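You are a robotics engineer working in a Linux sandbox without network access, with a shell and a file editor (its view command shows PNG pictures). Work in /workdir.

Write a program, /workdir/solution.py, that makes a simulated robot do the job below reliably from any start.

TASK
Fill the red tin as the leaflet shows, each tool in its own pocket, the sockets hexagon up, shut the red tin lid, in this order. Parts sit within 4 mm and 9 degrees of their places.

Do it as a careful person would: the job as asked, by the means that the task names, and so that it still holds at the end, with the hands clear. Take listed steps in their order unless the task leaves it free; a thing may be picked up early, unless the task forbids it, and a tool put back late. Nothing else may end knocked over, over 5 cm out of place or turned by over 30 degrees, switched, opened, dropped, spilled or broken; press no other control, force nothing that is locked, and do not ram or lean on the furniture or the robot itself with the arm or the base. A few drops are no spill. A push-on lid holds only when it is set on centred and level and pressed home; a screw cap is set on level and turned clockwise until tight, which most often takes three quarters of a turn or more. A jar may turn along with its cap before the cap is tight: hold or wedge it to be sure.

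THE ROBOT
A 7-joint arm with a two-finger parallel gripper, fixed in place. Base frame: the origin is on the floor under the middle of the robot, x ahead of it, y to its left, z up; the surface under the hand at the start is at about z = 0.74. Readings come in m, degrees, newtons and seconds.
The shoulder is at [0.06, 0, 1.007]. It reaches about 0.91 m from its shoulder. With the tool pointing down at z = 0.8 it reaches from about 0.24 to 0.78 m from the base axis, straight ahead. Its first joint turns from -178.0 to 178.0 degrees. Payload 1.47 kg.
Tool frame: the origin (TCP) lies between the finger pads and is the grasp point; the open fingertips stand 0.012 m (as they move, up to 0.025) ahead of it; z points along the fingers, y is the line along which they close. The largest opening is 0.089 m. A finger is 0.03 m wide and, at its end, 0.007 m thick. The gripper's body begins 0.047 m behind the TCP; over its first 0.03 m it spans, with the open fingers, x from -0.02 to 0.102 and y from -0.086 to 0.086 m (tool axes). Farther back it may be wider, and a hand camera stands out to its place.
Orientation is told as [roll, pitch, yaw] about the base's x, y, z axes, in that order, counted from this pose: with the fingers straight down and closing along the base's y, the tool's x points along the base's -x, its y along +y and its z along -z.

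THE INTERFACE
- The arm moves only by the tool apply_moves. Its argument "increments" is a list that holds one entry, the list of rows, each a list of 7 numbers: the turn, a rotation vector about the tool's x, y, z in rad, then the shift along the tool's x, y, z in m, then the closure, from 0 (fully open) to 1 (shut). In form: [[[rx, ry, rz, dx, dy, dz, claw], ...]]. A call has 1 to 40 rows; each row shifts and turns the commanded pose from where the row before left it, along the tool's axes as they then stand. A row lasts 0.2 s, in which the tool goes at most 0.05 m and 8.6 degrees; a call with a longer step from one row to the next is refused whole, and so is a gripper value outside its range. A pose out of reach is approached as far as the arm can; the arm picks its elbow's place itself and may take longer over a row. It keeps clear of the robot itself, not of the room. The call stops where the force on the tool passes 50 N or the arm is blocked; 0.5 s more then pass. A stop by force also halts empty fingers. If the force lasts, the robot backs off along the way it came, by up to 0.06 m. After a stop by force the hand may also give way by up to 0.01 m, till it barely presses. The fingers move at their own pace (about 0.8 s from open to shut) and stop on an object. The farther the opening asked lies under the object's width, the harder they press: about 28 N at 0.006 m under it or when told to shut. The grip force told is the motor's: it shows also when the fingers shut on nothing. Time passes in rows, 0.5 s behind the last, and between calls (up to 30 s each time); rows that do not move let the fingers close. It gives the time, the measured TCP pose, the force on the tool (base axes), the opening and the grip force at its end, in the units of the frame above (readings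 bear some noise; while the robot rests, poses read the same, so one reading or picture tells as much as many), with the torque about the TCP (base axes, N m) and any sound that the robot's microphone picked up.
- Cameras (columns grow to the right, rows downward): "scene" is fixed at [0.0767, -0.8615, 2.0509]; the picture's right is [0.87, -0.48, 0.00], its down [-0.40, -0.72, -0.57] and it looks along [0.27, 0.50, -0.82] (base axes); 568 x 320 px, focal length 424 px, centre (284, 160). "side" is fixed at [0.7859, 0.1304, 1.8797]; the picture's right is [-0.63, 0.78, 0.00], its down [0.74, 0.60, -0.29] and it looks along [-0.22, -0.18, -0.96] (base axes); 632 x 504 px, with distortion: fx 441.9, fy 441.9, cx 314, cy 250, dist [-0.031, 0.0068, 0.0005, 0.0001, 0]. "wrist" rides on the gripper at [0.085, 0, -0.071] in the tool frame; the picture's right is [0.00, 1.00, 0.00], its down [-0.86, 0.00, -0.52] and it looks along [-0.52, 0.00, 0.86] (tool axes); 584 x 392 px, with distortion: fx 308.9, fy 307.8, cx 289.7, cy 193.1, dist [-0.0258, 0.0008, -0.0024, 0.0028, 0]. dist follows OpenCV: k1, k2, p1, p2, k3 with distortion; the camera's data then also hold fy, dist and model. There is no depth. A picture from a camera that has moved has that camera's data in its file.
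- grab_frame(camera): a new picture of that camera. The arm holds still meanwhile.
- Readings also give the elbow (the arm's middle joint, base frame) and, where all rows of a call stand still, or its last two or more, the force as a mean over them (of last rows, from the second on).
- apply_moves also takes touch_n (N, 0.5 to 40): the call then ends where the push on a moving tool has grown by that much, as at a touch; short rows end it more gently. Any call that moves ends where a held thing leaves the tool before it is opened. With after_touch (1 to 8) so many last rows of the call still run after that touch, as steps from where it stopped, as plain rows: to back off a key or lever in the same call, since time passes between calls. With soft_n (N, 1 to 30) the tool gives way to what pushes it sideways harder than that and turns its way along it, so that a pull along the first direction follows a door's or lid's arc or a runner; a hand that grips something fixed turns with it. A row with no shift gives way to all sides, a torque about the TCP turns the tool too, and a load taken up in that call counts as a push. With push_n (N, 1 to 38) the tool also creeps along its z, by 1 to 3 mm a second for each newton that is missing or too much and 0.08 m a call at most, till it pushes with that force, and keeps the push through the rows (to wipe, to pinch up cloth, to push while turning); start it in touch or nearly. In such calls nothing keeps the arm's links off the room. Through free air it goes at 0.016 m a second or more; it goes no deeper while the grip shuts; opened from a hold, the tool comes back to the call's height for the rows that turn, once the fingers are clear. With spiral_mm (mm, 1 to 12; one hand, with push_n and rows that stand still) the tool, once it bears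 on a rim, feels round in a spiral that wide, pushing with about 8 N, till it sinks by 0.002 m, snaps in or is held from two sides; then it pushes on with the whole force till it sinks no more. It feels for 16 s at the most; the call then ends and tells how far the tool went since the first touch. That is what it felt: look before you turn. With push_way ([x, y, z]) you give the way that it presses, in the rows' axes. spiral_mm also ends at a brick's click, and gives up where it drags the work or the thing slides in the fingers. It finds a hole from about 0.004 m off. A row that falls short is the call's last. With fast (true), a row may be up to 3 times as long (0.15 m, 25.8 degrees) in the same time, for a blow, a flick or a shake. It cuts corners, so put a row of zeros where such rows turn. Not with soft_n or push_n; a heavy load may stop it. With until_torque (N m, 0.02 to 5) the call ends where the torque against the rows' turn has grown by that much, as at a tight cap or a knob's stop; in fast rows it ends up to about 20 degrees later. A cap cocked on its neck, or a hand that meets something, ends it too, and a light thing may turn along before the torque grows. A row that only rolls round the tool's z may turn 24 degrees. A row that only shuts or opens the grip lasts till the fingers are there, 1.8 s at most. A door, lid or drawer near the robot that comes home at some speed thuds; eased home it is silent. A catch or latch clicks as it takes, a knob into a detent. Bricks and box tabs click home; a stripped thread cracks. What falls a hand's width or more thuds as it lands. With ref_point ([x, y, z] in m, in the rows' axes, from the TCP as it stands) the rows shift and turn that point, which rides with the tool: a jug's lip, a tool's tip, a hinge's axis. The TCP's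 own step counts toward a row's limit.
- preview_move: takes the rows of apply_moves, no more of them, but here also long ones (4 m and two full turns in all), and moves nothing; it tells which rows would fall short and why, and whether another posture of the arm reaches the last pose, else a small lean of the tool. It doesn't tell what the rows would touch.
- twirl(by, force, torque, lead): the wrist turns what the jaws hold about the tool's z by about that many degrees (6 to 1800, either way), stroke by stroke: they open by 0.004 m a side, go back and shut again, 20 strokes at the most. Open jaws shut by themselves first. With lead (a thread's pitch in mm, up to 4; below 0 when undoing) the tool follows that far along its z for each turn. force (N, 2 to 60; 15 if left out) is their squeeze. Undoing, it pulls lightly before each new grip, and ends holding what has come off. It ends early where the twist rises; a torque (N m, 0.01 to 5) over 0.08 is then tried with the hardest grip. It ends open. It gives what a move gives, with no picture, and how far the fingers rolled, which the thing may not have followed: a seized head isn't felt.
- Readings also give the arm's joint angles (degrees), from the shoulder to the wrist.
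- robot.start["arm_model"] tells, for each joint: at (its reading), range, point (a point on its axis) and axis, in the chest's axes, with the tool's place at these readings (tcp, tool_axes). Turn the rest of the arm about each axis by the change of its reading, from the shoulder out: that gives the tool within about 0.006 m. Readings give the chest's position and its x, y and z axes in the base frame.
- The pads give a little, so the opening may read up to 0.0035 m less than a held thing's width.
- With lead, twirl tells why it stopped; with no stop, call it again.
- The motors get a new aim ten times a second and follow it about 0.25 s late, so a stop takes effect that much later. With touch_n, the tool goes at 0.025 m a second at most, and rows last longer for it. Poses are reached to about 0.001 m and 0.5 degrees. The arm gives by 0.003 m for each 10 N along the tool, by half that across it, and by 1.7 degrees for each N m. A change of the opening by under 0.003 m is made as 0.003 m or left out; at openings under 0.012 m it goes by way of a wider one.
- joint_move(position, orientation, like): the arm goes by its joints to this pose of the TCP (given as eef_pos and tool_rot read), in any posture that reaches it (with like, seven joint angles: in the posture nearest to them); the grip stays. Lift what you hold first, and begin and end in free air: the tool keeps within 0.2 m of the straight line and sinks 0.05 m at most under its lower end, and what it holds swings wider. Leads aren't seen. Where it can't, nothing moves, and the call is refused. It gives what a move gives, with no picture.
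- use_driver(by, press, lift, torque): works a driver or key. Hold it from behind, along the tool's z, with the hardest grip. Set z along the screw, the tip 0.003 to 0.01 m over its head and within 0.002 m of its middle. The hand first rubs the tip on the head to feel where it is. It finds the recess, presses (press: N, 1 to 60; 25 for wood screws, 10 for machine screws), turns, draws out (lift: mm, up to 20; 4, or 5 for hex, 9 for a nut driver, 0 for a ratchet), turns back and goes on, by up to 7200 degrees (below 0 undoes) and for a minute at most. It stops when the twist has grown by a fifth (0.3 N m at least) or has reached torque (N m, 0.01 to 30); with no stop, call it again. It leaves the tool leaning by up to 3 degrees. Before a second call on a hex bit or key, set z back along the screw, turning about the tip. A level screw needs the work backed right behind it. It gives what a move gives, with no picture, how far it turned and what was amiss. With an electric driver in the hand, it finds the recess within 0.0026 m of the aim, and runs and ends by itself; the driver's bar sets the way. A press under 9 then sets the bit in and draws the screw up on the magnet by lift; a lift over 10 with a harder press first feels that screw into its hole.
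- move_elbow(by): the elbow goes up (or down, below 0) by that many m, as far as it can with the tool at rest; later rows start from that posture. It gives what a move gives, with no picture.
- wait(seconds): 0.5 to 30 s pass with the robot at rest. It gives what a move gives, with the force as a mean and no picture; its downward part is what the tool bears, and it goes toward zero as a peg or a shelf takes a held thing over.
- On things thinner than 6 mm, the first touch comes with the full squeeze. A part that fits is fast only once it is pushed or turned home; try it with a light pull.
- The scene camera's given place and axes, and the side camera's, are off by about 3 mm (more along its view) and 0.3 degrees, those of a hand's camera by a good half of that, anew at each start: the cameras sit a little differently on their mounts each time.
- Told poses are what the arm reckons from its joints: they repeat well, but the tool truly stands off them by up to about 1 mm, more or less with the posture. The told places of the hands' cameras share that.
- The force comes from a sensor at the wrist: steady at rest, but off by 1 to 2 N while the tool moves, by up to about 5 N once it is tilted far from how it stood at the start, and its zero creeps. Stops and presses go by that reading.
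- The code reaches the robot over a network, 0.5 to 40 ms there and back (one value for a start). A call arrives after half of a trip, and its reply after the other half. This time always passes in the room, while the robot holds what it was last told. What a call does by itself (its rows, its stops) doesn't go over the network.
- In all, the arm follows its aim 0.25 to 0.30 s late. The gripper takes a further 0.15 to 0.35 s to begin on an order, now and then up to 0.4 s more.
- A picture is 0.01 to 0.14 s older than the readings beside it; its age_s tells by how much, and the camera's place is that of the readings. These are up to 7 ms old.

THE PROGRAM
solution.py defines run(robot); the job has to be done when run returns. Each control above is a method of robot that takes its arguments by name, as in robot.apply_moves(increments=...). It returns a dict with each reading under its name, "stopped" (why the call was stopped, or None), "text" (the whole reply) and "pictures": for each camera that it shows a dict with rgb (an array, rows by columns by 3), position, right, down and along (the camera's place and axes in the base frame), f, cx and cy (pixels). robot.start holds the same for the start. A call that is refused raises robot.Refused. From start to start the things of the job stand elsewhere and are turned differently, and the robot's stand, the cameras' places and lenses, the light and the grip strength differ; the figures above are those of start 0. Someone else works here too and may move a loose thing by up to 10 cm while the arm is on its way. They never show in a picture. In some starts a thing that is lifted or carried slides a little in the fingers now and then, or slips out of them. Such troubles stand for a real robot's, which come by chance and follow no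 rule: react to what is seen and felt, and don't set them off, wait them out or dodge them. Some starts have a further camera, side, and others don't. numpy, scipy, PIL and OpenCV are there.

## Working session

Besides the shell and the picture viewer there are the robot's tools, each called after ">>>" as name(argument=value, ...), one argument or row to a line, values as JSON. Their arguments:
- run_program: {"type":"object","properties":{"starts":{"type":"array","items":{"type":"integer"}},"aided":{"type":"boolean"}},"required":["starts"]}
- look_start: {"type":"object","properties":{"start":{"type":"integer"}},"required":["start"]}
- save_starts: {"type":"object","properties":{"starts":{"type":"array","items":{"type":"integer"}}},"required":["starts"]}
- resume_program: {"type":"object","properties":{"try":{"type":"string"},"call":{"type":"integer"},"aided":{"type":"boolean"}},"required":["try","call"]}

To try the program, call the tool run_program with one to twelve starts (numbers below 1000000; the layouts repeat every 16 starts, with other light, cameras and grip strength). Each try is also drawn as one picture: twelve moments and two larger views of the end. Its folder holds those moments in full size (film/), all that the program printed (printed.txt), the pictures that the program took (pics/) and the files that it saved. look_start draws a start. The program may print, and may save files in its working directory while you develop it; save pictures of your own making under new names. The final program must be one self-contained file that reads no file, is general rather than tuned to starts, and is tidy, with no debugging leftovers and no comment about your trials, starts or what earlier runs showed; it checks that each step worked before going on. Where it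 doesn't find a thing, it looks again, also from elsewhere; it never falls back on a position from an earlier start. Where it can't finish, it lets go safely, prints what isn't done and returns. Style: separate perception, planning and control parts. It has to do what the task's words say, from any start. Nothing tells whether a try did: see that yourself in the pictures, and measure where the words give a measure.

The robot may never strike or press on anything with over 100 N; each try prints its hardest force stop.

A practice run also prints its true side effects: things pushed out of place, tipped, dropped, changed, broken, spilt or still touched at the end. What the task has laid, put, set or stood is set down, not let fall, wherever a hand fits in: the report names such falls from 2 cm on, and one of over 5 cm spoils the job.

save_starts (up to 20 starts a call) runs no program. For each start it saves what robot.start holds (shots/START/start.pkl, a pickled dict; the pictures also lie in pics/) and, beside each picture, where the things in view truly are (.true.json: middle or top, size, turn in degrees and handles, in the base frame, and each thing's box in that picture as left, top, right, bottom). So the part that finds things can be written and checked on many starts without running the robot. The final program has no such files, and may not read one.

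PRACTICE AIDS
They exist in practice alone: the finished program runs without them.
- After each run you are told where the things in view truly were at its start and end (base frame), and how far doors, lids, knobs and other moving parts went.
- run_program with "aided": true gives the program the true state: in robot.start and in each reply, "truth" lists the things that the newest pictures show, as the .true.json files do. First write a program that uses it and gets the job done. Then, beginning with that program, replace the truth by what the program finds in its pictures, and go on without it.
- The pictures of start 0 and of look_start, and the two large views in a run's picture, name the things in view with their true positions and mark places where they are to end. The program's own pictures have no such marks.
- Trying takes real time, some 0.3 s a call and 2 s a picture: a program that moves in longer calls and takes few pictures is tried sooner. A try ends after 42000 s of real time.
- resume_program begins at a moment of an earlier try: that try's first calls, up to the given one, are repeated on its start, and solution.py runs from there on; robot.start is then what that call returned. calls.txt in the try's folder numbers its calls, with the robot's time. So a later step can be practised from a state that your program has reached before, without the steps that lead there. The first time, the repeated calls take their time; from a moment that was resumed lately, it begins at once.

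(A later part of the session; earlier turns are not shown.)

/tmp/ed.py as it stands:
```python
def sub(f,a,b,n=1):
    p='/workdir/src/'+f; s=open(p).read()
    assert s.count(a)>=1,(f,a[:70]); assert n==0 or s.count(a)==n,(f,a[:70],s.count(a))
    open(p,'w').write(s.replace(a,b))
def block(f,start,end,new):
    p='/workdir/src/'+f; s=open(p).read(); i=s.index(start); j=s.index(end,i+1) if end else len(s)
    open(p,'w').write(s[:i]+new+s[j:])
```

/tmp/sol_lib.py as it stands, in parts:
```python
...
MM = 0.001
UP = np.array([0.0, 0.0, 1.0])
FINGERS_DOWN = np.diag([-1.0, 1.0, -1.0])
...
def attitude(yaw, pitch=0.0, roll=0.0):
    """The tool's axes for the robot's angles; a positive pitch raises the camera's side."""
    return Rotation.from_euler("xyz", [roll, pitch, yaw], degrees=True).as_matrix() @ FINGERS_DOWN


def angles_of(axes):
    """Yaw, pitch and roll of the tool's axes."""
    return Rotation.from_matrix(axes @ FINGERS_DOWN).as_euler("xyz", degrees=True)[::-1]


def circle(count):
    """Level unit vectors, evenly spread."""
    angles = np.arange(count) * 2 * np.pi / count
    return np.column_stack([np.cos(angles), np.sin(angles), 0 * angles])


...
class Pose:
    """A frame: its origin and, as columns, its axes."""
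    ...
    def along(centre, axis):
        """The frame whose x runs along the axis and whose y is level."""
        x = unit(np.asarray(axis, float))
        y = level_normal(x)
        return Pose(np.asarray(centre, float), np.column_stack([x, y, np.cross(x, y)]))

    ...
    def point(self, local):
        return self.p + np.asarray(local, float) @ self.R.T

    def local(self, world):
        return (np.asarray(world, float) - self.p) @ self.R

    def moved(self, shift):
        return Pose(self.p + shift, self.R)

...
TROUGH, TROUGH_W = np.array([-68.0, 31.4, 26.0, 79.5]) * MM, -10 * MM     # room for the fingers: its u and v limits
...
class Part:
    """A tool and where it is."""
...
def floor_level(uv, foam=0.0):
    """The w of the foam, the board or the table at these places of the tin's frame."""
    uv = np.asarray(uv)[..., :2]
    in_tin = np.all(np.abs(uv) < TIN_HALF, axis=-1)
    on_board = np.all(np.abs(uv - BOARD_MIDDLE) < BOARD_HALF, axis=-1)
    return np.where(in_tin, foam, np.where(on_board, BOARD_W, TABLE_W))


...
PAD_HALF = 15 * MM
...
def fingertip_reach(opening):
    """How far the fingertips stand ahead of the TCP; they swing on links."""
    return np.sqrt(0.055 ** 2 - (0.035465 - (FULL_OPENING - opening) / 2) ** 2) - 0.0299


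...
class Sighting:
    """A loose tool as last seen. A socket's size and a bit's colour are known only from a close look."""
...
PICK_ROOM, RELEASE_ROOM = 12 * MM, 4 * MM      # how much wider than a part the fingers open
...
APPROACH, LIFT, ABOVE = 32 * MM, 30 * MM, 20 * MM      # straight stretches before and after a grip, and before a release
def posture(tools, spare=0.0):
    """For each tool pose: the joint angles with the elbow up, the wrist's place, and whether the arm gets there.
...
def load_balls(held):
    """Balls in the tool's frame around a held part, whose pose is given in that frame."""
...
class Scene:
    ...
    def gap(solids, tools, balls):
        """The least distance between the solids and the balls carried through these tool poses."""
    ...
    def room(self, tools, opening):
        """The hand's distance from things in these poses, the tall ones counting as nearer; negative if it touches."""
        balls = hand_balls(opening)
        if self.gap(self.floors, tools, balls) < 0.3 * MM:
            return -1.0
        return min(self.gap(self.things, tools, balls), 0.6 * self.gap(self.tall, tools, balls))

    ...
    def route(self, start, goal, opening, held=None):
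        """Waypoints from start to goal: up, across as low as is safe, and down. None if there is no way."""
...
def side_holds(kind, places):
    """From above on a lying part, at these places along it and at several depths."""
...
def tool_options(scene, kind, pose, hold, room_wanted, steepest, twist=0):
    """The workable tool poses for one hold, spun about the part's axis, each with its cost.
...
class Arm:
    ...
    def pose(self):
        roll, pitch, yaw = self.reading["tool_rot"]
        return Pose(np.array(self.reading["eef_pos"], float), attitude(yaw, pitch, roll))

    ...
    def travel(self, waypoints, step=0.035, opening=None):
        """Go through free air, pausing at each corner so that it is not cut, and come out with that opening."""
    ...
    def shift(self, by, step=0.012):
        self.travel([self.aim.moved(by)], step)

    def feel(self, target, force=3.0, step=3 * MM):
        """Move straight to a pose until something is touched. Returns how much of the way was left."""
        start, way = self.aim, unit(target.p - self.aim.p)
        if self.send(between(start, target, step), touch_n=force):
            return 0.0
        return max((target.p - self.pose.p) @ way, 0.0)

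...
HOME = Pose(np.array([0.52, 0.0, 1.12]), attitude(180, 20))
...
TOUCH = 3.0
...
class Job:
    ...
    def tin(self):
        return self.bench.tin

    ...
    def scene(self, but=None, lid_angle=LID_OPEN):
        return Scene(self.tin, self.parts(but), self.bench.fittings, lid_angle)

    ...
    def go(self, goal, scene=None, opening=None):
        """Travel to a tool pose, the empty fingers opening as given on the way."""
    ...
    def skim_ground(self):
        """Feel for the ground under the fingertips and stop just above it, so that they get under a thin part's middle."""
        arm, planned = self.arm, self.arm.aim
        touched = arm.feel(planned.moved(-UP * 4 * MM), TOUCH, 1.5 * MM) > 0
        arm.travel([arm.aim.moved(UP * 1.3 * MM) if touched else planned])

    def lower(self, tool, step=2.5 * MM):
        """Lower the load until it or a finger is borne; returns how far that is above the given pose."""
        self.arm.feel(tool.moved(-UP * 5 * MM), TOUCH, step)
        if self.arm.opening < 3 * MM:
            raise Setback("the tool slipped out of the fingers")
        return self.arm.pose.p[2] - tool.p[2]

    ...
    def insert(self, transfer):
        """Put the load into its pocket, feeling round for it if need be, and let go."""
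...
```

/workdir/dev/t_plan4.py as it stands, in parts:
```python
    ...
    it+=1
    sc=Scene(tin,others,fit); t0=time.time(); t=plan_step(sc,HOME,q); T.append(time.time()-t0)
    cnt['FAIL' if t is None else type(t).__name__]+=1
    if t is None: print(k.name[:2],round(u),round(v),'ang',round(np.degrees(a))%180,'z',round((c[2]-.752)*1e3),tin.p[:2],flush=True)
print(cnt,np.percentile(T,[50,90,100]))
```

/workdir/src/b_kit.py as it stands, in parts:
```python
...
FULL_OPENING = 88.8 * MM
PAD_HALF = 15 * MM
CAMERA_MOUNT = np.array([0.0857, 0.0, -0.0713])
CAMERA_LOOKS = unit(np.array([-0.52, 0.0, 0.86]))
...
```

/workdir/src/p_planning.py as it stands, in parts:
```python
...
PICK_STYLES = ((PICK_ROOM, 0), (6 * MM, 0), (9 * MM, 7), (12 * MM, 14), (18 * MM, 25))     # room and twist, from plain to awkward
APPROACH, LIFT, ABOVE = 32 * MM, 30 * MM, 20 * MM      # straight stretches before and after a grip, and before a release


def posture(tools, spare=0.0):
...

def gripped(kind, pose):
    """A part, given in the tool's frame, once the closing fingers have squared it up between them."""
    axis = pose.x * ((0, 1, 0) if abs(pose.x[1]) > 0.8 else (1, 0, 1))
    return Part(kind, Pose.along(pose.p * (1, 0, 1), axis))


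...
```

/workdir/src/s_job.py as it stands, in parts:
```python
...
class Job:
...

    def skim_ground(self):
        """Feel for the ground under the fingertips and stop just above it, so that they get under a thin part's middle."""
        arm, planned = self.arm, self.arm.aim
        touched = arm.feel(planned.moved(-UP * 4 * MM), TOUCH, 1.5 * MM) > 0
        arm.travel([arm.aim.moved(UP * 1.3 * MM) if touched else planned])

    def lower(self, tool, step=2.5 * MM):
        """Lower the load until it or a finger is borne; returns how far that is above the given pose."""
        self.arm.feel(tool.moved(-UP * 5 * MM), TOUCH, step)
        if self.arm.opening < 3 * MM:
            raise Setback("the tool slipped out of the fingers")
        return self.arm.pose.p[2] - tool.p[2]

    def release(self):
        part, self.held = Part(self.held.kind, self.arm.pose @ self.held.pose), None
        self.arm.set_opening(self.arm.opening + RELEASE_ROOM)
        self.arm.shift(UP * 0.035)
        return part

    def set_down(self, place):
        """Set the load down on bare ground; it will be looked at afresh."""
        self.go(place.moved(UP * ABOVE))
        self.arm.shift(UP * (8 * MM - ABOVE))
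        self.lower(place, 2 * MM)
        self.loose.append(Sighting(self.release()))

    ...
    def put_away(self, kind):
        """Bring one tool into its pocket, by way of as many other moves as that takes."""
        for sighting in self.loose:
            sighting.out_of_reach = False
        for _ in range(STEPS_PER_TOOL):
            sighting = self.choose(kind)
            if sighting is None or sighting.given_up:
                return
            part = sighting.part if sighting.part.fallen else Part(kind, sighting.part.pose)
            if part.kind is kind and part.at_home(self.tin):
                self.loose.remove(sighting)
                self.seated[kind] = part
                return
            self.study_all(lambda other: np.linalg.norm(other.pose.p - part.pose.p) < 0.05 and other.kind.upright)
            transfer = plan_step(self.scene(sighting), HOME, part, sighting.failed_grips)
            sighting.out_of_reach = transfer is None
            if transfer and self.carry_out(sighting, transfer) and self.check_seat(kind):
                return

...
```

```bash
cd /workdir && cat dev/slips.py; cat dev/chaos.py; cat dev/spy.py; ls runs; df -h /workdir | tail -1
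```

```text
import glob,re,sys,numpy as np
for f in sorted(glob.glob('runs/*/log.txt')):
    L=open(f).read().split('\n'); grip=None; kind=''; n=0
    for i,l in enumerate(L):
        m=re.match(r'(\d+) apply (\d+) .*? t ([\d.]+) \[(.*?)\].* w ([\d.]+) ([\d.]+)',l)
        k=re.match(r'\d+ pic \d+ (\w+?)_',l)
        if k: kind=k[1]
        if not m: continue
        p=np.array(m[4].split(','),float); w,g=float(m[5]),float(m[6])
        if m[2]=='1' and g>10 and w>.004: grip=(p,float(m[3])); n+=1
        if 'held thing left' in l and 'CHAOS' not in l and grip: print(f[5:-8],kind,'grip#',n,'moved',np.round((p-grip[0])*1e3),'dt',round(float(m[3])-grip[1],1),'rows',m[2],re.search(r'row \d+',l)[0])

# ---- development: let some parts fall on purpose, to exercise the recovery
PIC_LIMIT=1000
class Chaos:
    def __init__(s,r):
        s.r=r; s.start=r.start; s.Refused=r.Refused; s.rng=np.random.default_rng(int(abs(r.start['eef_pos'][0]*1e4+r.start['eef_pos'][1]*1e7))); s.done=set(); s.left=None; s.was=False
    def __getattr__(s,name):
        def call(**kw):
            spy=SPY[0]; j=spy.job; held=j is not None and j.held is not None
            if held and not s.was:
                s.left=None
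                if spy.kind not in s.done:
                    s.done.add(spy.kind)
                    if s.rng.random()<0.55: s.left=s.rng.uniform(0.02,0.13)
            s.was=held
            if name=='apply_moves' and held and s.left is not None and 'touch_n' not in kw:
                rows=[list(r) for r in kw['increments'][0]]
                for k,row in enumerate(rows):
                    s.left-=np.linalg.norm(row[3:6])
                    if s.left<0:
                        s.left=None; wide=float(1-(j.arm.opening+0.008)/FULL_OPENING); k=max(k-1,0)
                        rows=rows[:k]+[r[:6]+[wide] for r in rows[k:k+3]]+[[0.0]*6+[wide]]*2
                        s.r.apply_moves(increments=[rows[:40]])
                        d=dict(s.r.apply_moves(increments=[[[0.0]*6+[1.0]]])); d['stopped']='CHAOS: the held thing left the tool'
                        return d
            return getattr(s.r,name)(**kw)
        return call
_run2=run
def run(robot): _run2(Chaos(robot))


# ---- development wrapper
import pickle,sys,inspect,time as _time
np.set_printoptions(precision=1,suppress=True,linewidth=200)
PIC_LIMIT=480
LOG=open('log.txt','w'); SPY=[None]
NUM={'twenty-two':22,'nineteen':19,'seventeen':17,'fifteen':15,'fourteen':14,'thirteen':13,'twelve':12,'eleven':11,'ten':10}
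def kind_of(name):
    w=name.split()
    if 'leaflet' in name: return None
    if 'socket' in name: return next(k for k in SOCKETS if int(k.name[:2])==NUM[w[0]])
    if w[-1]=='bit': return next(k for k in BITS if k.colour==w[0])
    if w[-1]=='ratchet': return RATCHETS[w[0]=='small']
    if w[-1]=='extension': return EXTENSIONS[w[0]=='short']
def say(*a): print('##',*a,file=LOG); LOG.flush()
def where():
    names=[f.function for f in inspect.stack(0)]
    return next((n for n in ('check_seat','check_tin','study','survey','pick_up','insert','get_bearings','shut_lid') if n in names),'other').replace('_','')
class Spy:
    def __init__(s,robot):
        s.r=robot; s.start=robot.start; s.Refused=robot.Refused; s.truth={}; s.n=0; s.last=robot.start; s.take(robot.start); s.calls=0; s.kind='none'; s.job=None
    def take(s,d):
        for t in d.get('truth') or []: s.truth[t['name']]=dict(t,seen=s.n)
    def __getattr__(s,name):
        def call(**kw):
            if s.n>=PIC_LIMIT: raise Stop()
            d=getattr(s.r,name)(**kw); s.calls+=1
            if name=='grab_frame':
                s.n+=1; s.take(d); p=dict(d['pictures'][kw['camera']]); p.update(truth=dict(s.truth),n=s.n,width=s.last['gripper_width'],eef_pos=s.last['eef_pos'],tool_rot=s.last['tool_rot'],call=s.calls)
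                j=s.job; p['parts']=[(q.kind.name,q.pose.p,q.pose.x) for q in j.parts()]; p['held']=j.held and (j.held.kind.name,j.held.pose.p,j.held.pose.x)
                tag=s.kind+'_'+where(); pickle.dump(p,open(f'{s.n:03d}_{tag}.pkl','wb')); print(s.calls,'pic',s.n,tag,file=LOG)
            else:
                s.last=d
                extra={k:v for k,v in d.items() if k not in ('stopped','text','time','eef_pos','tool_rot','contact_force','wrist_torque','gripper_width','grip_force','joint angles','elbow','chest position','chest axes','truth','pictures','arm_model','mean force') and not k.startswith('joints allow')}
                print(s.calls,name[:5],len(kw.get('increments',[[]])[0]),{k:v for k,v in kw.items() if k not in('increments','position','orientation','like')} or '','t',d['time'],d['eef_pos'],d['tool_rot'],'F',d['contact_force'],'w',d['gripper_width'],d['grip_force'],np.round(d['joint angles']).astype(int).tolist(),(d['stopped'] or '')[:70],extra or '',file=LOG)
            LOG.flush()
            return d
        return call
def _desc(p):
    j=SPY[0].job; s='%s %s ax %s'%(p.kind.name,j.tin.local(p.pose.p)*1e3,np.round(p.pose.x,2).tolist())
    T=[(np.linalg.norm(np.array(t['centre'])-p.pose.p),n,t) for n,t in SPY[0].truth.items() if kind_of(n)]
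    if T:
        _,n,t=min(T,key=lambda x:x[0]); s+=' | true %s e %s yaw %s tilt %s'%(kind_of(n).name,(p.pose.p-t['centre'])*1e3,t['yaw'],t['tilt'])
    return s
def _after(owner,name,report):
    inner=getattr(owner,name) if owner else globals()[name]
    def outer(*a,**k):
        t=_time.process_time(); r=inner(*a,**k)
        try: line=report(r,*a)
        except Exception as e: line='REPORT FAILED %r'%e
        if line: say(name,line,'(%.0fs)'%(_time.process_time()-t) if _time.process_time()-t>4 else '')
        return r
    setattr(owner,name,outer) if owner else globals().__setitem__(name,outer)
def _setback(s,*a): Exception.__init__(s,*a); say('SETBACK',SPY[0].kind,*a,'call',SPY[0].calls,'pic',SPY[0].n,[f.function for f in inspect.stack(0)[1:5]])
Setback.__init__=_setback
_put=Job.put_away
def _put2(s,k): SPY[0].kind=k.name.replace(' ','')[:9]; _put(s,k)
Job.put_away=_put2
def _dump(r,s):
    b=s.bench; pickle.dump((s.arm.mount,b.tin.p,b.tin.R,b.wood,b.tints,[(f.frame.p,f.frame.R,f.half) for f in b.fittings]),open('cal.pickle','wb'))
    return '%d loose, %d missing, rough: %s'%(len(s.loose),len(s.missing),'; '.join(x.part.kind.name[:9]+str(np.round(s.tin.local(x.part.pose.p)[:2]*1e3).astype(int)) for x in s.loose if not x.studied))
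_after(Job,'survey',_dump)
_after(None,'calibrate',lambda r,*a:'mount %s tin %s misfit %.2f'%(r[0]*1e3,r[1].p*1e3,r[2]))
_after(Job,'feel_foam',lambda r,*a:str(r))
_after(None,'study',lambda r,v,b,place,*a:'%d views '%len(v)+('NOTHING at %s'%(b.tin.local(place)*1e3) if r is None else _desc(r.part)+' '+' '.join('%.1f/%.1f'%(d*1e3,w**-.5*1e3) for d,w in r.rings)))
_after(None,'confirm',lambda r,v,b,s,*a:('' if r else 'REFUTED ')+_desc(s.part)+' '+' '.join('%.1f/%.1f'%(d*1e3,w**-.5*1e3) for d,w in s.rings[-1:]))
_after(None,'plan_step',lambda r,sc,st,p,*a:'NOPLAN '+_desc(p) if r is None else '%s %s pick %s place %s w %.1f o %.1f goal %s'%('SEAT' if r.to_seat else 'VIA',p.kind.name,angles_of(r.pick.R).round(),angles_of(r.place.R).round(),r.width*1e3,r.opening*1e3,sc.tin.local(r.goal.p)*1e3))
_after(Job,'lower',lambda r,*a:'short %.1f'%(r*1e3))
_after(None,'relocate_tin',lambda r,v,t,*a:str((r.p-t.p)*1e3))
_after(None,'in_its_seat',lambda r,v,b,k,*a:('' if r else 'NOTSEATED ')+where()+' '+_desc(Part(k,b.tin@k.seat)))
_after(None,'lid_angle',lambda r,*a:str(r)); _after(None,'swing_lid',lambda r,*a:str(r)); _after(None,'press_lid',lambda r,*a:str(r))
_init=Job.__init__
def _init2(s,r): _init(s,r); SPY[0].job=s
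Job.__init__=_init2
_run=run
class Stop(BaseException): pass
def run(robot):
    SPY[0]=Spy(robot)
    try: _run(SPY[0])
    except Stop: say('CUT OFF')
    except Exception:
        import traceback; say('CRASH',traceback.format_exc()[-900:].replace('\n',' | '))
    say('CPU',round(_time.process_time())); say('END',SPY[0].calls,'calls',SPY[0].n,'pics',SPY[0].last['time'],'s')
002_start0
003_start0
004_start0
005_start0
006_start0
007_start0
008_start16
008_start17
008_start18
008_start19
008_start20
008_start21
008_start22
008_start23
009_start24
009_start25
009_start26
009_start27
009_start28
009_start29
009_start30
009_start31
010_start40
010_start43
011_start40
012_start40
012_start41
013_start42
013_start43
014_start44
014_start45
014_start46
014_start47
014_start48
014_start49
014_start50
014_start51
015_start52
015_start53
016_start54
016_start58
017_start68
017_start71
017_start74
017_start75
018_start68
018_start71
018_start75
019_start82
019_start85
019_start87
020_start105
020_start108
020_start111
020_start96
020_start99
021_start112
021_start113
021_start115
021_start118
021_start120
021_start122
021_start125
021_start126
/dev/vda        252G  9.8G   72G  12% /
```

```bash
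cd /workdir && cat src/a_geometry.py | sed -n 1,143p; cat src/f_details.py
```

```text
"""Fill the red tin as its leaflet shows, then shut the lid.

The file has five parts: geometry, the kit's dimensions, perception (pictures to poses),
planning (poses to grips and routes) and control (the arm and the job itself).
Lengths are in metres, angles in degrees, forces in newtons.
"""
from contextlib import suppress
from dataclasses import dataclass, field, replace
from functools import cache, cached_property
from itertools import islice, product

import cv2
import numpy as np
from scipy import ndimage
from scipy.optimize import least_squares, linear_sum_assignment
from scipy.spatial.transform import Rotation

# ======================================================================================
# Geometry
# ======================================================================================

MM = 0.001
UP = np.array([0.0, 0.0, 1.0])
FINGERS_DOWN = np.diag([-1.0, 1.0, -1.0])


def unit(v):
    return v / np.maximum(np.linalg.norm(v, axis=-1, keepdims=True), 1e-12)


def dot(a, b):
    return np.sum(a * b, axis=-1)


def angle_between(a, b):
    return np.degrees(np.arccos(np.clip(dot(unit(a), unit(b)), -1, 1)))


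def wrapped(degrees):
    return (degrees + 180) % 360 - 180


def turn(axis, degrees):
    return Rotation.from_rotvec(np.asarray(axis, float) * np.radians(degrees)).as_matrix()


def attitude(yaw, pitch=0.0, roll=0.0):
    """The tool's axes for the robot's angles; a positive pitch raises the camera's side."""
    return Rotation.from_euler("xyz", [roll, pitch, yaw], degrees=True).as_matrix() @ FINGERS_DOWN


def angles_of(axes):
    """Yaw, pitch and roll of the tool's axes."""
    return Rotation.from_matrix(axes @ FINGERS_DOWN).as_euler("xyz", degrees=True)[::-1]


def circle(count):
    """Level unit vectors, evenly spread."""
    angles = np.arange(count) * 2 * np.pi / count
    return np.column_stack([np.cos(angles), np.sin(angles), 0 * angles])


def level_normal(axis):
    """A level direction at right angles to each axis."""
    return unit(np.cross(UP, axis) + [0, 1e-9, 0])


@dataclass(frozen=True, eq=False)
class Pose:
    """A frame: its origin and, as columns, its axes."""
    p: np.ndarray
    R: np.ndarray

    @staticmethod
    def along(centre, axis):
        """The frame whose x runs along the axis and whose y is level."""
        x = unit(np.asarray(axis, float))
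        y = level_normal(x)
        return Pose(np.asarray(centre, float), np.column_stack([x, y, np.cross(x, y)]))

    def __matmul__(self, other):
        return Pose(self.point(other.p), self.R @ other.R)

    def inverse(self):
        return Pose(-self.p @ self.R, self.R.T)

    def point(self, local):
        return self.p + np.asarray(local, float) @ self.R.T

    def local(self, world):
        return (np.asarray(world, float) - self.p) @ self.R

    def moved(self, shift):
        return Pose(self.p + shift, self.R)

    @property
    def x(self):
        return self.R[:, 0]

    @property
    def y(self):
        return self.R[:, 1]

    @property
    def z(self):
        return self.R[:, 2]


@dataclass(frozen=True, eq=False)
class Solid:
    """A box, or a cylinder along its frame's x."""
    frame: Pose
    half: np.ndarray
    round: bool = False

    @staticmethod
    def between(frame, low, high, round=False):
        low, high = np.array(low, float), np.array(high, float)
        return Solid(Pose(frame.point((low + high) / 2), frame.R), (high - low) / 2, round)

    def grown(self, by):
        return replace(self, half=self.half + by)

    def corners(self):
        across = circle(12)[:, :2] if self.round else list(product((-1, 1), repeat=2))
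        return self.frame.point(self.half * [(end, y, z) for end in (-1, 1) for y, z in across])

    def distance(self, points):
        """Signed distance of points from the surface."""
        q = np.abs(self.frame.local(points))
        if self.round:
            gap = np.stack([q[..., 0] - self.half[0], np.hypot(q[..., 1], q[..., 2]) - self.half[1]], -1)
        else:
            gap = q - self.half
        return np.linalg.norm(np.maximum(gap, 0), axis=-1) + np.minimum(gap.max(-1), 0)

    def met_by(self, origin, rays):
        """Which rays from the origin pass through the solid's box."""
        start, heading = self.frame.local(origin), rays @ self.frame.R + 1e-9
        middle, spread = -start / heading, self.half / np.abs(heading)
        return np.maximum((middle - spread).max(-1), 0) < (middle + spread).min(-1)


# ======================================================================================
# Perception: which tool it is, and which way up
# ======================================================================================

SHANK_SHADE = np.array([-0.55, 0.15, 0.05])      # the tone of a bit's side less that of its ring


@dataclass(frozen=True)
class Rim:
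    """The upper edge of a standing socket."""
    centre: np.ndarray
    axis: np.ndarray
    radius: float
    contrast: float = 0.0

    @staticmethod
    def of(socket):
        axis = socket.pose.x * np.sign(socket.pose.x[2])
        return Rim(socket.pose.p + socket.kind.half_length * axis, axis, socket.kind.radius)

    def socket(self):
        kind = min(SOCKETS, key=lambda kind: abs(kind.radius - 0.2 * MM - self.radius))
        return Part(kind, Pose.along(self.centre - kind.half_length * self.axis, self.axis))


def fit_rim(views, rim, shift, rise=0.0, tilt=0.0, grow=0.0):
    """The circle near the given one that is brightest just inside and darkest just outside."""
    frame = Pose.along(rim.centre, rim.axis)
    ring = circle(48)[:, :2] @ frame.R[:, 1:].T

    def tilted(changes):
        return Rotation.from_rotvec(changes[:, 3:5] @ frame.R[:, 1:].T).as_matrix()

    def rate(changes):
        spokes, total, seen = ring @ tilted(changes).transpose(0, 2, 1), 0, 1e-3
        for view in views:
            band = max(0.9 * np.linalg.norm(view.camera.p - rim.centre) / view.focal[0], 0.4 * MM)
            inner, outer = (view.at(view.grey, rim.centre + changes[:, None, :3] + spokes * (rim.radius + changes[:, None, 5:] + side))
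                            for side in (-band, band))
            clear = view.at(view.free, rim.centre + rim.radius * ring) > 0.5
            step = (inner - outer) / (inner + outer + 60)
            total, seen = total + (step / np.sqrt(np.abs(step) + 0.05)) @ clear, seen + clear.sum()
        return total / seen

    best = climb(rate, np.array([shift, shift, rise, np.radians(tilt), np.radians(tilt), grow]), rounds=14)[None]
    return Rim(rim.centre + best[0, :3], tilted(best)[0] @ rim.axis, rim.radius + best[0, 5], rate(best)[0])


def find_rim(views, socket):
    """The rim of a socket that stands about there, upright unless it clearly leans or is raised."""
    rough = Rim.of(socket)
    upright = max((fit_rim(views, replace(rough, radius=rough.radius + more), 1.2 * MM, grow=0.8 * MM)
                   for more in (-1.5 * MM, 0, 1.5 * MM)), key=lambda rim: rim.contrast)
    leaning = max((fit_rim(views, replace(upright, centre=upright.centre + UP * rise), 1.2 * MM, 2 * MM, 10, 0.6 * MM)
                   for rise in (-4 * MM, 0, 4 * MM)), key=lambda rim: rim.contrast)
    if leaning.contrast < 1.25 * upright.contrast:
        return upright
    return leaning if angle_between(leaning.axis, UP) > 6 else replace(leaning, axis=UP)


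def ring_size(view, rim):
    """The diameter of the bright ring on a socket's top, and the weight that this reading deserves.

    The ring is hard to measure where it mirrors the dark hand.
    """
    step = 0.1 * MM
    spokes = circle(48)[:, :2] @ Pose.along(rim.centre, rim.axis).R[:, 1:].T
    spokes = spokes[view.at(view.free, rim.centre + rim.radius * spokes) > 0.5]
    if len(spokes) < 16:
        return 2 * rim.radius - 2 * MM, (3 * MM) ** -2
    radii = rim.radius - 0.9 * MM + np.arange(-40, 41) * step
    grey = view.at(view.grey, rim.centre + spokes[:, None] * radii[:, None])
    blur = 1.2 * np.linalg.norm(view.camera.p - rim.centre) / view.focal[0] / step
    ridge = -ndimage.gaussian_filter1d(grey, blur, axis=1, order=2) * blur ** 2
    peak = 27 + ridge.mean(axis=0)[27:54].argmax()
    clarity = np.percentile(ridge[:, peak] / (grey[:, peak] + 30), 25)
    return 2 * radii[peak], (0.15 * MM + 0.9 * MM * max(1 - clarity / 0.075, 0) ** 1.5) ** -2


def near_side(view, part, radius, along, around):
    """Points on the side of a part that faces the camera; rows go round it, columns along it."""
    facing = unit(part.pose.local(view.camera.p) * (0, 1, 1))
    spokes = np.outer(np.cos(np.radians(around)), facing) + np.outer(np.sin(np.radians(around)), np.cross(facing, (1, 0, 0)))
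    return part.pose.point(radius * spokes[:, None] + np.outer(along, (1, 0, 0)))


def hexagon_ahead(views, socket):
    """Above zero if the socket's axis points to its hexagon: its number is printed on that half."""
    along, votes = np.arange(-13, 13.1, 0.25) * MM, []
    half = (along > 1.4 * MM) & (along < 7.6 * MM)
    for view in views:
        points = near_side(view, socket, socket.kind.radius - 0.3 * MM, along, np.linspace(-55, 55, 31))
        if view.at(view.free, points).min() > 0.5 and 15 < angle_between(socket.pose.x, view.camera.p - socket.pose.p) < 165:
            detail = np.abs(ndimage.gaussian_filter1d(np.log(view.at(view.grey, points) + 25), 2.5, axis=1, order=1))
            votes.append(np.log((detail[:, half].mean() + 1e-3) / (detail[:, half[::-1]].mean() + 1e-3)))
    return np.mean(votes) if votes else 0.0


def shank_tint(views, bit):
    """The tone of a bit's painted shank."""
    tones = [view.at(view.tone, near_side(view, bit, 3.2 * MM, np.linspace(-2.5, 2.5, 5) * MM, np.linspace(-30, 30, 5)))
             for view in views]
    return np.median(np.reshape(tones, (-1, 3)), axis=0)


def tint_gap(a, b):
    return np.linalg.norm((a - b) / (0.8, 0.25, 0.1))


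@dataclass(eq=False)
class Sighting:
    """A loose tool as last seen. A socket's size and a bit's colour are known only from a close look."""
    part: Part
    studied: bool = False
    out_of_reach: bool = False
    failed_grips: list = field(default_factory=list)
    rings: list = field(default_factory=list)       # readings of a socket's ring, with their weights
    tint: np.ndarray = None

    @property
    def given_up(self):
        return self.out_of_reach or len(self.failed_grips) >= 4

    def misfit(self, kind, bench):
        """How unlike a kind of its family it is."""
        if kind.family == "bit":
            return tint_gap(self.tint, bench.tints[kind.colour] + SHANK_SHADE) ** 2
        if kind.family == "socket":
            sizes, weights = np.transpose(self.rings + [(self.part.kind.ring, (2.5 * MM) ** -2)])
            return np.sum(np.log1p((sizes - kind.ring) ** 2 * weights / 4))
        return float(self.part.kind is not kind)


def identify(sightings, kinds, bench):
    """The sighting for each kind, so that the whole family fits best."""
    misfits = np.array([[sighting.misfit(kind, bench) + 3 * sighting.given_up for sighting in sightings] for kind in kinds])
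    return {kinds[row]: sightings[column] for row, column in zip(*linear_sum_assignment(misfits))}


def study(views, bench, place, missing, others):
    """The tool that close views show at about this place, or None."""
    found = find_parts(views, bench, bench.tin.local(place)[:2, None] + (-0.016, 0.016), missing, others)
    if not found:
        return None
    part = min(found, key=lambda match: np.linalg.norm((match.part.pose.p - place)[:2])).part
    part = fit_part([Evidence(view, bench, others) for view in views], bench, part, 1.5 * MM).part
    if part.kind.family == "bit":
        return Sighting(part, studied=True, tint=shank_tint(views, part))
    if part.kind.family != "socket":
        return Sighting(part, studied=True)
    if not part.standing:
        return Sighting(part if hexagon_ahead(views, part) > 0 else part.reversed(), studied=True)
    rim = find_rim(views, part)
    if hexagon_ahead(views, rim.socket()) < -0.2:
        return Sighting(rim.socket().reversed(), studied=True)
    return Sighting(rim.socket(), studied=True, rings=[ring_size(view, rim) for view in views])


def confirm(view, bench, sighting, others):
    """Whether a last look before the grip still shows a tool in its place; a socket is measured once more."""
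    part = sighting.part
    if part.kind.family == "socket" and not part.fallen:
        rim = fit_rim([view], Rim.of(part), 0.7 * MM, grow=0.3 * MM)
        shift = rim.centre - Rim.of(part).centre
        if rim.contrast > 0.15 and np.linalg.norm(shift) < 2.5 * MM:
            sighting.part = Part(part.kind, part.pose.moved(shift))
            sighting.rings.append(ring_size(view, rim))
            return True
    match = Match.of([Evidence(view, bench, others)], part)
    return match.quality > 0.4 or match.views < 0.1


def in_its_seat(views, bench, kind, others):
    """Whether close views show this kind of tool where it belongs."""
    seated = Part(kind, bench.tin @ kind.seat)
    if kind.family == "bit":
        tint = shank_tint(views, seated)
        return tint_gap(tint, bench.tints[kind.colour] + SHANK_SHADE) < tint_gap(tint, bench.tints["hole"])
    if kind.family == "socket":
        rim = fit_rim(views, Rim.of(seated), 0.7 * MM, 1 * MM, grow=0.3 * MM)
        return rim.contrast > 0.15 and np.linalg.norm(rim.centre - Rim.of(seated).centre) < 3.5 * MM
    match = fit_part([Evidence(view, bench, others) for view in views], bench, seated, 2 * MM)
    return match.quality > 0.5 and match.part.at_home(bench.tin)


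def lid_angle(view, tin):
    """The angle at which the lid best covers what is red in a view from above."""
    red = soft(view.tone @ (0, 0.5, -2) / 0.8) - 0.5

    def covered(angle):
        return np.sum((red * view.free)[view.shows(lid_solid(tin, angle))])

    rough = max(np.arange(0, LID_OPEN + 1, 5), key=covered)
    return max(np.clip(rough + np.arange(-4, 5), 0, LID_OPEN), key=covered)
```

```bash
cd /workdir && python3 dev/slips.py | grep -v "^01[789]" | cut -c1-120; cat src/e_parts.py
```

```text
014_start44 13mmsocke grip# 5 moved [  59. -104.   58.] dt 3.2 rows 18 row 6
014_start45 13mmsocke grip# 6 moved [ 0. -1. 31.] dt 1.5 rows 5 row 5
014_start45 bluebit grip# 12 moved [-187.   -2.   41.] dt 3.8 rows 23 row 9
014_start45 longexten grip# 17 moved [ 1.  0. 31.] dt 1.3 rows 5 row 5
014_start49 11mmsocke grip# 7 moved [  4. -70.  48.] dt 3.2 rows 15 row 5
014_start51 largeratc grip# 15 moved [ 0.  0. 31.] dt 1.4 rows 5 row 5
020_start99 15mmsocke grip# 6 moved [ -7. -62.  49.] dt 3.3 rows 12 row 4
021_start112 yellowbit grip# 12 moved [ -56. -199.   43.] dt 3.7 rows 19 row 9
021_start118 redbit grip# 10 moved [-120. -293.   39.] dt 5.2 rows 19 row 17
021_start118 whitebit grip# 19 moved [ -55. -152.   44.] dt 3.7 rows 20 row 8
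021_start125 22mmsocke grip# 2 moved [-0.  1. 30.] dt 1.3 rows 5 row 5
021_start125 17mmsocke grip# 6 moved [  43. -156.   49.] dt 3.6 rows 15 row 8
021_start125 yellowbit grip# 15 moved [ -56. -209.   44.] dt 3.9 rows 19 row 9
# ======================================================================================
# Perception: finding and measuring the tools
# ======================================================================================

EVEN_ODDS = 0.42        # evidence above this speaks for a tool, below it against
STAND_INS = [SOCKETS[0], SOCKETS[1], SOCKETS[3], SOCKETS[7], BITS[0]]


@cache
def skin(kind, standing):
    """Patches of a tool's surface in its own frame: place, normal, area, evidence layer, and whether it mirrors."""
    patches = []

    def add_disc(centre, frame, radius, layer, mirror):
        for share, count in ((0.28, 5), (0.66, 10), (0.89, 14)):
            for way in circle(count) @ frame.T:
                patches.append([*(centre + share * radius * way), *frame[:, 2], np.pi * radius ** 2 / 29, layer, mirror])

    for index, (start, end, radius) in enumerate(kind.body):
        painted = kind.family == "bit" and index == 0
        start += kind.sink if painted and standing else 0
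        count = int(np.ceil((end - start) / (4 * MM if kind.half_length > 0.05 else 2.5 * MM)))
        for along, (y, z, _) in product(start + (np.arange(count) + 0.5) / count * (end - start), circle(20)):
            area = (end - start) / count * 2 * np.pi * radius / 20
            patches.append([along, radius * y, radius * z, 0, y, z, area, BRIGHT, not painted])
    if kind.head:
        place, radius, half = kind.head
        add_disc(np.array([place, 0, half]), np.eye(3), radius - 1.5 * MM, ANY, False)
    elif standing:
        add_disc(np.array([kind.half_length, 0, 0]), turn((0, 1, 0), 90), kind.body[-1, 2], ANY, False)
    patches = np.array(patches, float)
    return patches[:, :3], patches[:, 3:6], patches[:, 6] / MM ** 2, patches[:, 7].astype(int), patches[:, 8] > 0


def telling_patches(part, eye):
    """The patches that stand out when seen from a point: their places, apparent areas in mm2, and layers.

    Chrome stands out only where it mirrors what is above; elsewhere it takes on the look of the ground.
    """
    places, normals, areas, layers, mirror = skin(part.kind, part.standing)
    sight = unit(part.pose.local(eye) - places)
    facing = dot(sight, normals)
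    upward = (2 * facing[:, None] * normals - sight) @ part.pose.R[2]
    areas = areas * np.maximum(facing, 0) * np.where(mirror, np.clip(0.5 + 1.5 * upward, 0, 1), 1)
    telling = areas >= 0.03 * areas.max()
    return places[telling], areas[telling], layers[telling]


def support(evidences, part, changes):
    """For small changes of a part's pose (shift, yaw, pitch): the area that stands out, and the area in sight."""
    turns = Rotation.from_rotvec(np.outer(changes[:, 3], UP) + np.outer(changes[:, 4], part.pose.y)).as_matrix()
    middle, (outstanding, in_sight) = changed(part, changes.mean(axis=0)), np.zeros((2, len(changes)))
    for evidence in evidences:
        places, areas, layers = telling_patches(middle, evidence.view.camera.p)
        points = part.pose.p + changes[:, None, :3] + (places @ part.pose.R.T) @ turns.transpose(0, 2, 1)
        found = evidence.view.at(evidence.maps, points)
        outstanding += np.where(layers == ANY, found[..., ANY], found[..., BRIGHT]) @ areas
        in_sight += found[..., KNOWN] @ areas
    return outstanding, in_sight


def unrest(part, changes, bench):
    """For small changes of a lying part's pose: a penalty for reaching into the ground, and a slight one for height."""
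    along = np.concatenate([np.linspace(start, end, 5) for start, end, _ in part.kind.body])
    axes = part.pose.x + np.cross(np.outer(changes[:, 3], UP) + np.outer(changes[:, 4], part.pose.y), part.pose.x)
    places = part.pose.p + changes[:, None, :3] + along[:, None] * axes[:, None]
    sunk = (bench.floor(places, foam=TROUGH_W) + np.repeat(part.kind.body[:, 2], 5) - places[..., 2]).max(axis=1) / MM
    return 0.03 * np.maximum(sunk - 0.3, 0) ** 2 + 0.002 * changes[:, 2] / MM


def changed(part, change):
    rotation = Rotation.from_rotvec(change[3] * UP + change[4] * part.pose.y).as_matrix()
    return Part(part.kind, Pose.along(part.pose.p + change[:3], rotation @ part.pose.x))


@dataclass(frozen=True, eq=False)
class Match:
    """How well the pictures bear out a part."""
    part: Part
    score: float        # mm2 that speak for it less those against, over all views
    quality: float      # the share of it that stands out
    views: float        # how many whole views of it that amounts to

    @staticmethod
    def of(evidences, part):
        (outstanding,), (in_sight,) = support(evidences, part, np.zeros((1, 5)))
        whole = telling_patches(part, part.pose.p + UP)[1].sum()
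        return Match(part, outstanding - EVEN_ODDS * in_sight, outstanding / max(in_sight, 1), in_sight / max(whole, 1))


def climb(rate, spread, rounds=10):
    """The change that a function of many changes rates highest, by a narrowing random search around none."""
    chance, best = np.random.default_rng(0), np.zeros(len(spread))
    for _ in range(rounds):
        steps = chance.normal(size=(8 * np.count_nonzero(spread), len(spread))) * spread
        steps = np.vstack([steps, -steps])
        good = steps[np.argsort(-rate(best + steps))[:len(steps) // 5]]
        best, spread = best + good.mean(axis=0), 0.4 * spread + 0.6 * np.sqrt(np.mean(good ** 2, axis=0))
    return best


def fit_part(evidences, bench, part, spread, rounds=10):
    """The pose near the given one that the evidence bears out best; standing parts keep their height."""
    evidences = [evidence for evidence in evidences if evidence.sees(part.pose.p)]
    lever = max(part.kind.half_length, 0.02)

    def rate(changes):
        outstanding, in_sight = support(evidences, part, changes)
        return outstanding - EVEN_ODDS * in_sight - (0 if part.standing else in_sight.mean() * unrest(part, changes, bench))

    freedom = np.array([1, 1, 0, 0, 0] if part.standing else [1, 1, 0.7, 1.3 / lever, 0.7 / lever])
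    return Match.of(evidences, changed(part, climb(rate, spread * freedom, rounds)))


def footprint(part, step):
    """What stands out of a part seen from above, as a grid of areas around its middle."""
    places, areas, _ = telling_patches(part, part.pose.p + UP)
    reach = int(part.kind.half_length / step) + 3
    cells = np.round((places @ part.pose.R.T)[:, :2] / step).astype(int) + reach
    grid = np.zeros((2 * reach + 1,) * 2, np.float32)
    np.add.at(grid, tuple(cells.T), areas)
    return cv2.GaussianBlur(grid, (0, 0), 0.7)


def proposals(evidences, bench, window, kinds):
    """Rough poses of these kinds, standing or lying, wherever a window of the ground looks like them."""
    tin, step, margin = bench.tin, 2 * MM, max(kind.half_length for kind in kinds)
    ground = plane_grid(tin, *(window + (-margin, margin)), step)
    places = tin.local(ground)[..., :2]
    ground = ground + floor_level(places)[..., None] * UP
    inside = np.all((places >= window[:, 0]) & (places <= window[:, 1]), axis=-1)

    @cache
    def odds(height):
        layers = mean_evidence(evidences, ground + height * UP)
        return ((layers[..., ANY] + layers[..., BRIGHT]) / 2 - 0.3) * np.minimum(layers[..., KNOWN], 1)

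    for kind, standing in product(kinds, (True, False)):
        if standing and not kind.upright:
            continue
        axes = [UP] if standing else circle(16 if kind.upright else 60)
        height = (30 * MM if kind.family == "socket" else 22 * MM) if standing else (7 * MM if kind.family == "bit" else 17 * MM)
        best, choice = np.zeros(inside.shape), np.zeros(inside.shape, int)
        for index, axis in enumerate(axes):
            shape = footprint(Part(kind, Pose.along(np.zeros(3), axis)), step)
            score = cv2.filter2D(odds(height), -1, shape, borderType=cv2.BORDER_CONSTANT) * inside
            best, choice = np.maximum(best, score), np.where(score > best, index, choice)
        peaks = np.argwhere((best == ndimage.maximum_filter(best, 11)) & (best > 0.5))
        for row, column in sorted(peaks, key=lambda at: -best[tuple(at)])[:20 if kind.upright else 6]:
            axis, foot = tin.R @ axes[choice[row, column]], ground[row, column]
            if standing:
                yield from bench.stands(kind, foot)
            else:
                centre = foot + UP * (kind.radius if kind.upright else 10 * MM)
                yield from (Part(kind, Pose.along(centre, way * axis)) for way in ((1,) if kind.family == "socket" else (1, -1)))


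def intersect(a, b):
    """Whether two parts would pass through each other."""
    axis = a.pose.point(np.outer(np.linspace(-1, 1, 15) * (a.kind.half_length - 3 * MM), (1, 0, 0)))
    return min(solid.distance(axis).min() for solid in part_solids(b)) < a.kind.body[:, 2].min() - 3 * MM


def find_parts(views, bench, window, missing, others):
    """The loose tools in a window of the ground. Sockets and bits come as stand-ins of their family."""
    def merit(match):
        part = match.part
        in_rack = part.kind.family == "bit" and part.standing and any(rack.distance(part.pose.p) < 0.01 for rack in bench.racks)
        return match.score * (2.5 if in_rack else 1)

    families = {kind.family for kind in missing}
    kinds = [kind for kind in STAND_INS if kind.family in families]
    kinds += [kind for kind in missing if not kind.upright and all(other.kind is not kind for other in others)]
    evidences, found = [Evidence(view, bench, others) for view in views], []
    for group in ([k for k in kinds if k.half_length > 0.05], [k for k in kinds if k.half_length <= 0.05]):
        rough = proposals(evidences, bench, window, group) if group else ()
        for match in sorted((fit_part(evidences, bench, part, 3.5 * MM) for part in rough), key=merit, reverse=True):
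            part = match.part
            if any(intersect(part, other) or (other.kind is part.kind and not part.kind.upright)
                   for other in [earlier.part for earlier in found] + list(others)):
                continue
            match = Match.of(evidences, part)
            if match.quality > 0.48 and match.views > 0.6 and match.score > 8:
                found.append(match)
                for evidence in evidences:
                    evidence.discount([part])
    return found
```

```bash
cd /workdir && cp -r src src_021 && cat dev/ed.py dev/build.sh && python3 - <<'E'
import sys; sys.path.insert(0,'dev')
from ed import *
block('s_job','    def skim_ground(self):','    def lower(self','''    def skim_ground(self):
        """Bring the fingertips right down to the ground, so that they get under a thin part's middle."""
        planned = self.arm.aim
        if not self.arm.feel(planned.moved(-UP * 5 * MM), TOUCH, 1.5 * MM):
            self.arm.travel([planned])

    def draw_out(self, sighting):
        """Press the closed fingertips on a lying part and draw it into the open. False if there is no way to."""
        arm, part = self.arm, sighting.part
        drag = plan_drag(self.scene(sighting), HOME, part)
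        if drag is None:
            return False
        touch, pull = drag
        with suppress(Setback):
            self.go(touch.moved(UP * HOVER - touch.z * APPROACH), opening=0)
            if not arm.feel(touch.moved(UP * HOVER), TOUCH, 4 * MM) and arm.feel(touch.moved(-UP * 7 * MM), TOUCH, 1.5 * MM):
                arm.shift(-UP * 1.5 * MM)
                arm.feel(arm.aim.moved(pull), 15, 5 * MM)
                part = Part(part.kind, part.pose.moved((arm.pose.p - touch.p) * (0.8, 0.8, 0)))
            arm.shift(UP * HOVER - touch.z * APPROACH)
        self.loose.remove(sighting)
        self.loose.append(Sighting(part))
        return True

''')
sub('s_job','''            sighting.out_of_reach = transfer is None
''','''            if not part.standing and (transfer is None or len(sighting.failed_grips) == 2) and self.draw_out(sighting):
                continue
            sighting.out_of_reach = transfer is None
''')
sub('p_planning','''APPROACH, LIFT, ABOVE = 32 * MM, 30 * MM, 20 * MM      # straight stretches before and after a grip, and before a release
''','''APPROACH, LIFT, ABOVE = 32 * MM, 30 * MM, 20 * MM      # straight stretches before and after a grip, and before a release
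HOVER = 5 * MM              # the fingertips come in this high over a part that they are to drag
''')
sub('p_planning','''def gripped(kind, pose):''','''def open_pulls(scene, part):
    """Level shifts along which a lying part slides freely to where a hand can take it from above, the best first."""
    kind, balls, rated = part.kind, load_balls(part) + np.array([0, 0, 1, -1.5]) * MM, []
    for way, length in product(circle(12), (0.025, 0.05, 0.1)):
        slide = [Pose(distance * way, np.eye(3)) for distance in np.arange(5 * MM, length + MM, 5 * MM)]
        if scene.gap(scene.things + scene.floors + scene.tall, slide, balls) > 0:
            end = scene.tin.local(part.pose.p + length * way)
            rest = Pose.along(scene.tin.point((*end[:2], floor_level(end) + kind.radius)), part.pose.x * (1, 1, 0))
            costs = [cost for hold in side_holds(kind, [kind.grip_at])[:2]
                     for _, cost in tool_options(scene, kind, rest, hold, PICK_ROOM, 20)]
            if costs:
                rated.append((min(costs) + length / (10 * MM), length * way))
    return [pull for _, pull in sorted(rated, key=lambda pair: pair[0])]


def fingertip_poses(spot, leans, yaws):
    """Poses of the closed fingers with their end face, or its lowest edge, on a spot; each with that edge's direction."""
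    for (pitch, roll), yaw in product(leans, yaws):
        axes = attitude(yaw, pitch, roll)
        lowest = -np.sign(np.round(axes[2], 3)) * (PAD_HALF, FINGER_END, 0) + (0, 0, fingertip_reach(0))
        for aside in (0,) if pitch else (0, -10 * MM, 10 * MM):
            yield Pose(spot - axes @ (lowest + (aside, 0, 0)), axes), axes[:, 1] if pitch else axes[:, 0] if roll else UP


def plan_drag(scene, start, part):
    """Where the closed fingertips press on a lying part that cannot be gripped, and the pull that frees it; or None.

    Their edge lies across the part. In a groove of the foam it lies along, and the pull leads to the trough.
    """
    tin, (first, last, radius) = scene.tin, max(part.kind.body, key=lambda piece: piece[1] - piece[0])
    top = tin.local(part.pose.point(((first + last) / 2, 0, 0)) + UP * radius)
    if top[2] < floor_level(top) + 1.5 * MM and not TROUGH[2] + PAD_HALF < top[1] < TROUGH[3] - PAD_HALF:
        pulls, top[2] = [tin.y * (TROUGH[2:].mean() - top[1])], 1 * MM
        yaws = angles_of(tin.R @ FINGERS_DOWN)[0] + np.array([90, 270])
        tools = [tool for tool, _ in fingertip_poses(tin.point(top), ((0, 35), (0, -35)), yaws)]
    else:
        leans = [(0, 0)] + [lean for angle in (20, 35, 55) for lean in ((angle, 0), (-angle, 0), (0, angle), (0, -angle))]
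        pulls = open_pulls(scene, part)
        tools = [tool for tool, edge in fingertip_poses(tin.point(top), leans, range(0, 360, 15)) if abs(edge @ part.pose.x) < 0.7]
    for clearance in (3 * MM, 0):
        for tool in (tool for tool, reached in zip(tools, posture(tools, spare=5)[2]) if reached):
            way_in = [tool] + [tool.moved(UP * HOVER - share * APPROACH * tool.z) for share in (0, 0.5, 1)]
            if scene.room(way_in, 0) > clearance:
                for pull in pulls[:6]:
                    way_out = [pose.moved(share * pull) for pose in way_in[::3] for share in np.linspace(0.1, 1, 10)]
                    if posture(way_out)[2].all() and scene.room(way_out, 0) > clearance and scene.route(start, way_in[-1], 0):
                        return tool, pull
    return None


def gripped(kind, pose):''')
sub('b_kit','PAD_HALF = 15 * MM\n','PAD_HALF, FINGER_END = 15 * MM, 7 * MM       # half of a finger\'s width, and its thickness at the end\n')
E
python3 - <<'E'
import re
s=open('/workdir/dev/t_plan4.py').read()
s=s.replace("T.append(time.time()-t0)\n","T.append(time.time()-t0)\n    if t is None:\n        t0=time.time(); t=plan_drag(sc,HOME,q)\n        if t: print('   drag',round(u),round(v),'ang',round(np.degrees(a))%180,angles_of(t[0].R).round(),t[1]*1e3,round(time.time()-t0,1),flush=True)\n")
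open('/workdir/dev/t_plan4.py','w').write(s)
E
(timeout 560 python3 dev/t_plan4.py 1 120 bit > /tmp/a.txt 2>&1 & timeout 560 python3 dev/t_plan4.py 2 100 socket > /tmp/b.txt 2>&1; wait); cat /tmp/a.txt /tmp/b.txt
```

```text
def sub(f,a,b,n=1):
    p='/workdir/src/'+f; s=open(p).read()
    assert s.count(a)>=1,(f,a[:70]); assert n==0 or s.count(a)==n,(f,a[:70],s.count(a))
    open(p,'w').write(s.replace(a,b))
def block(f,start,end,new):
    p='/workdir/src/'+f; s=open(p).read(); i=s.index(start); j=s.index(end,i+1) if end else len(s)
    open(p,'w').write(s[:i]+new+s[j:])
#!/bin/sh
cd /workdir; cat src/[a-y]_*.py $@ > solution.py; python3 -m py_compile solution.py && (python3 -m pyflakes solution.py 2>/dev/null; wc -l solution.py)
Traceback (most recent call last):
  File "/workdir/dev/t_plan4.py", line 22, in <module>
    t0=time.time(); t=plan_drag(sc,HOME,q)
                      ^^^^^^^^^
NameError: name 'plan_drag' is not defined
Traceback (most recent call last):
  File "/workdir/dev/t_plan4.py", line 22, in <module>
    t0=time.time(); t=plan_drag(sc,HOME,q)
                      ^^^^^^^^^
NameError: name 'plan_drag' is not definedTraceback (most recent call last):
  File "<stdin>", line 3, in <module>
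  File "/workdir/dev/ed.py", line 6, in block
    p='/workdir/src/'+f; s=open(p).read(); i=s.index(start); j=s.index(end,i+1) if end else len(s)
                           ~~~~^^^
FileNotFoundError: [Errno 2] No such file or directory: '/workdir/src/s_job'
```

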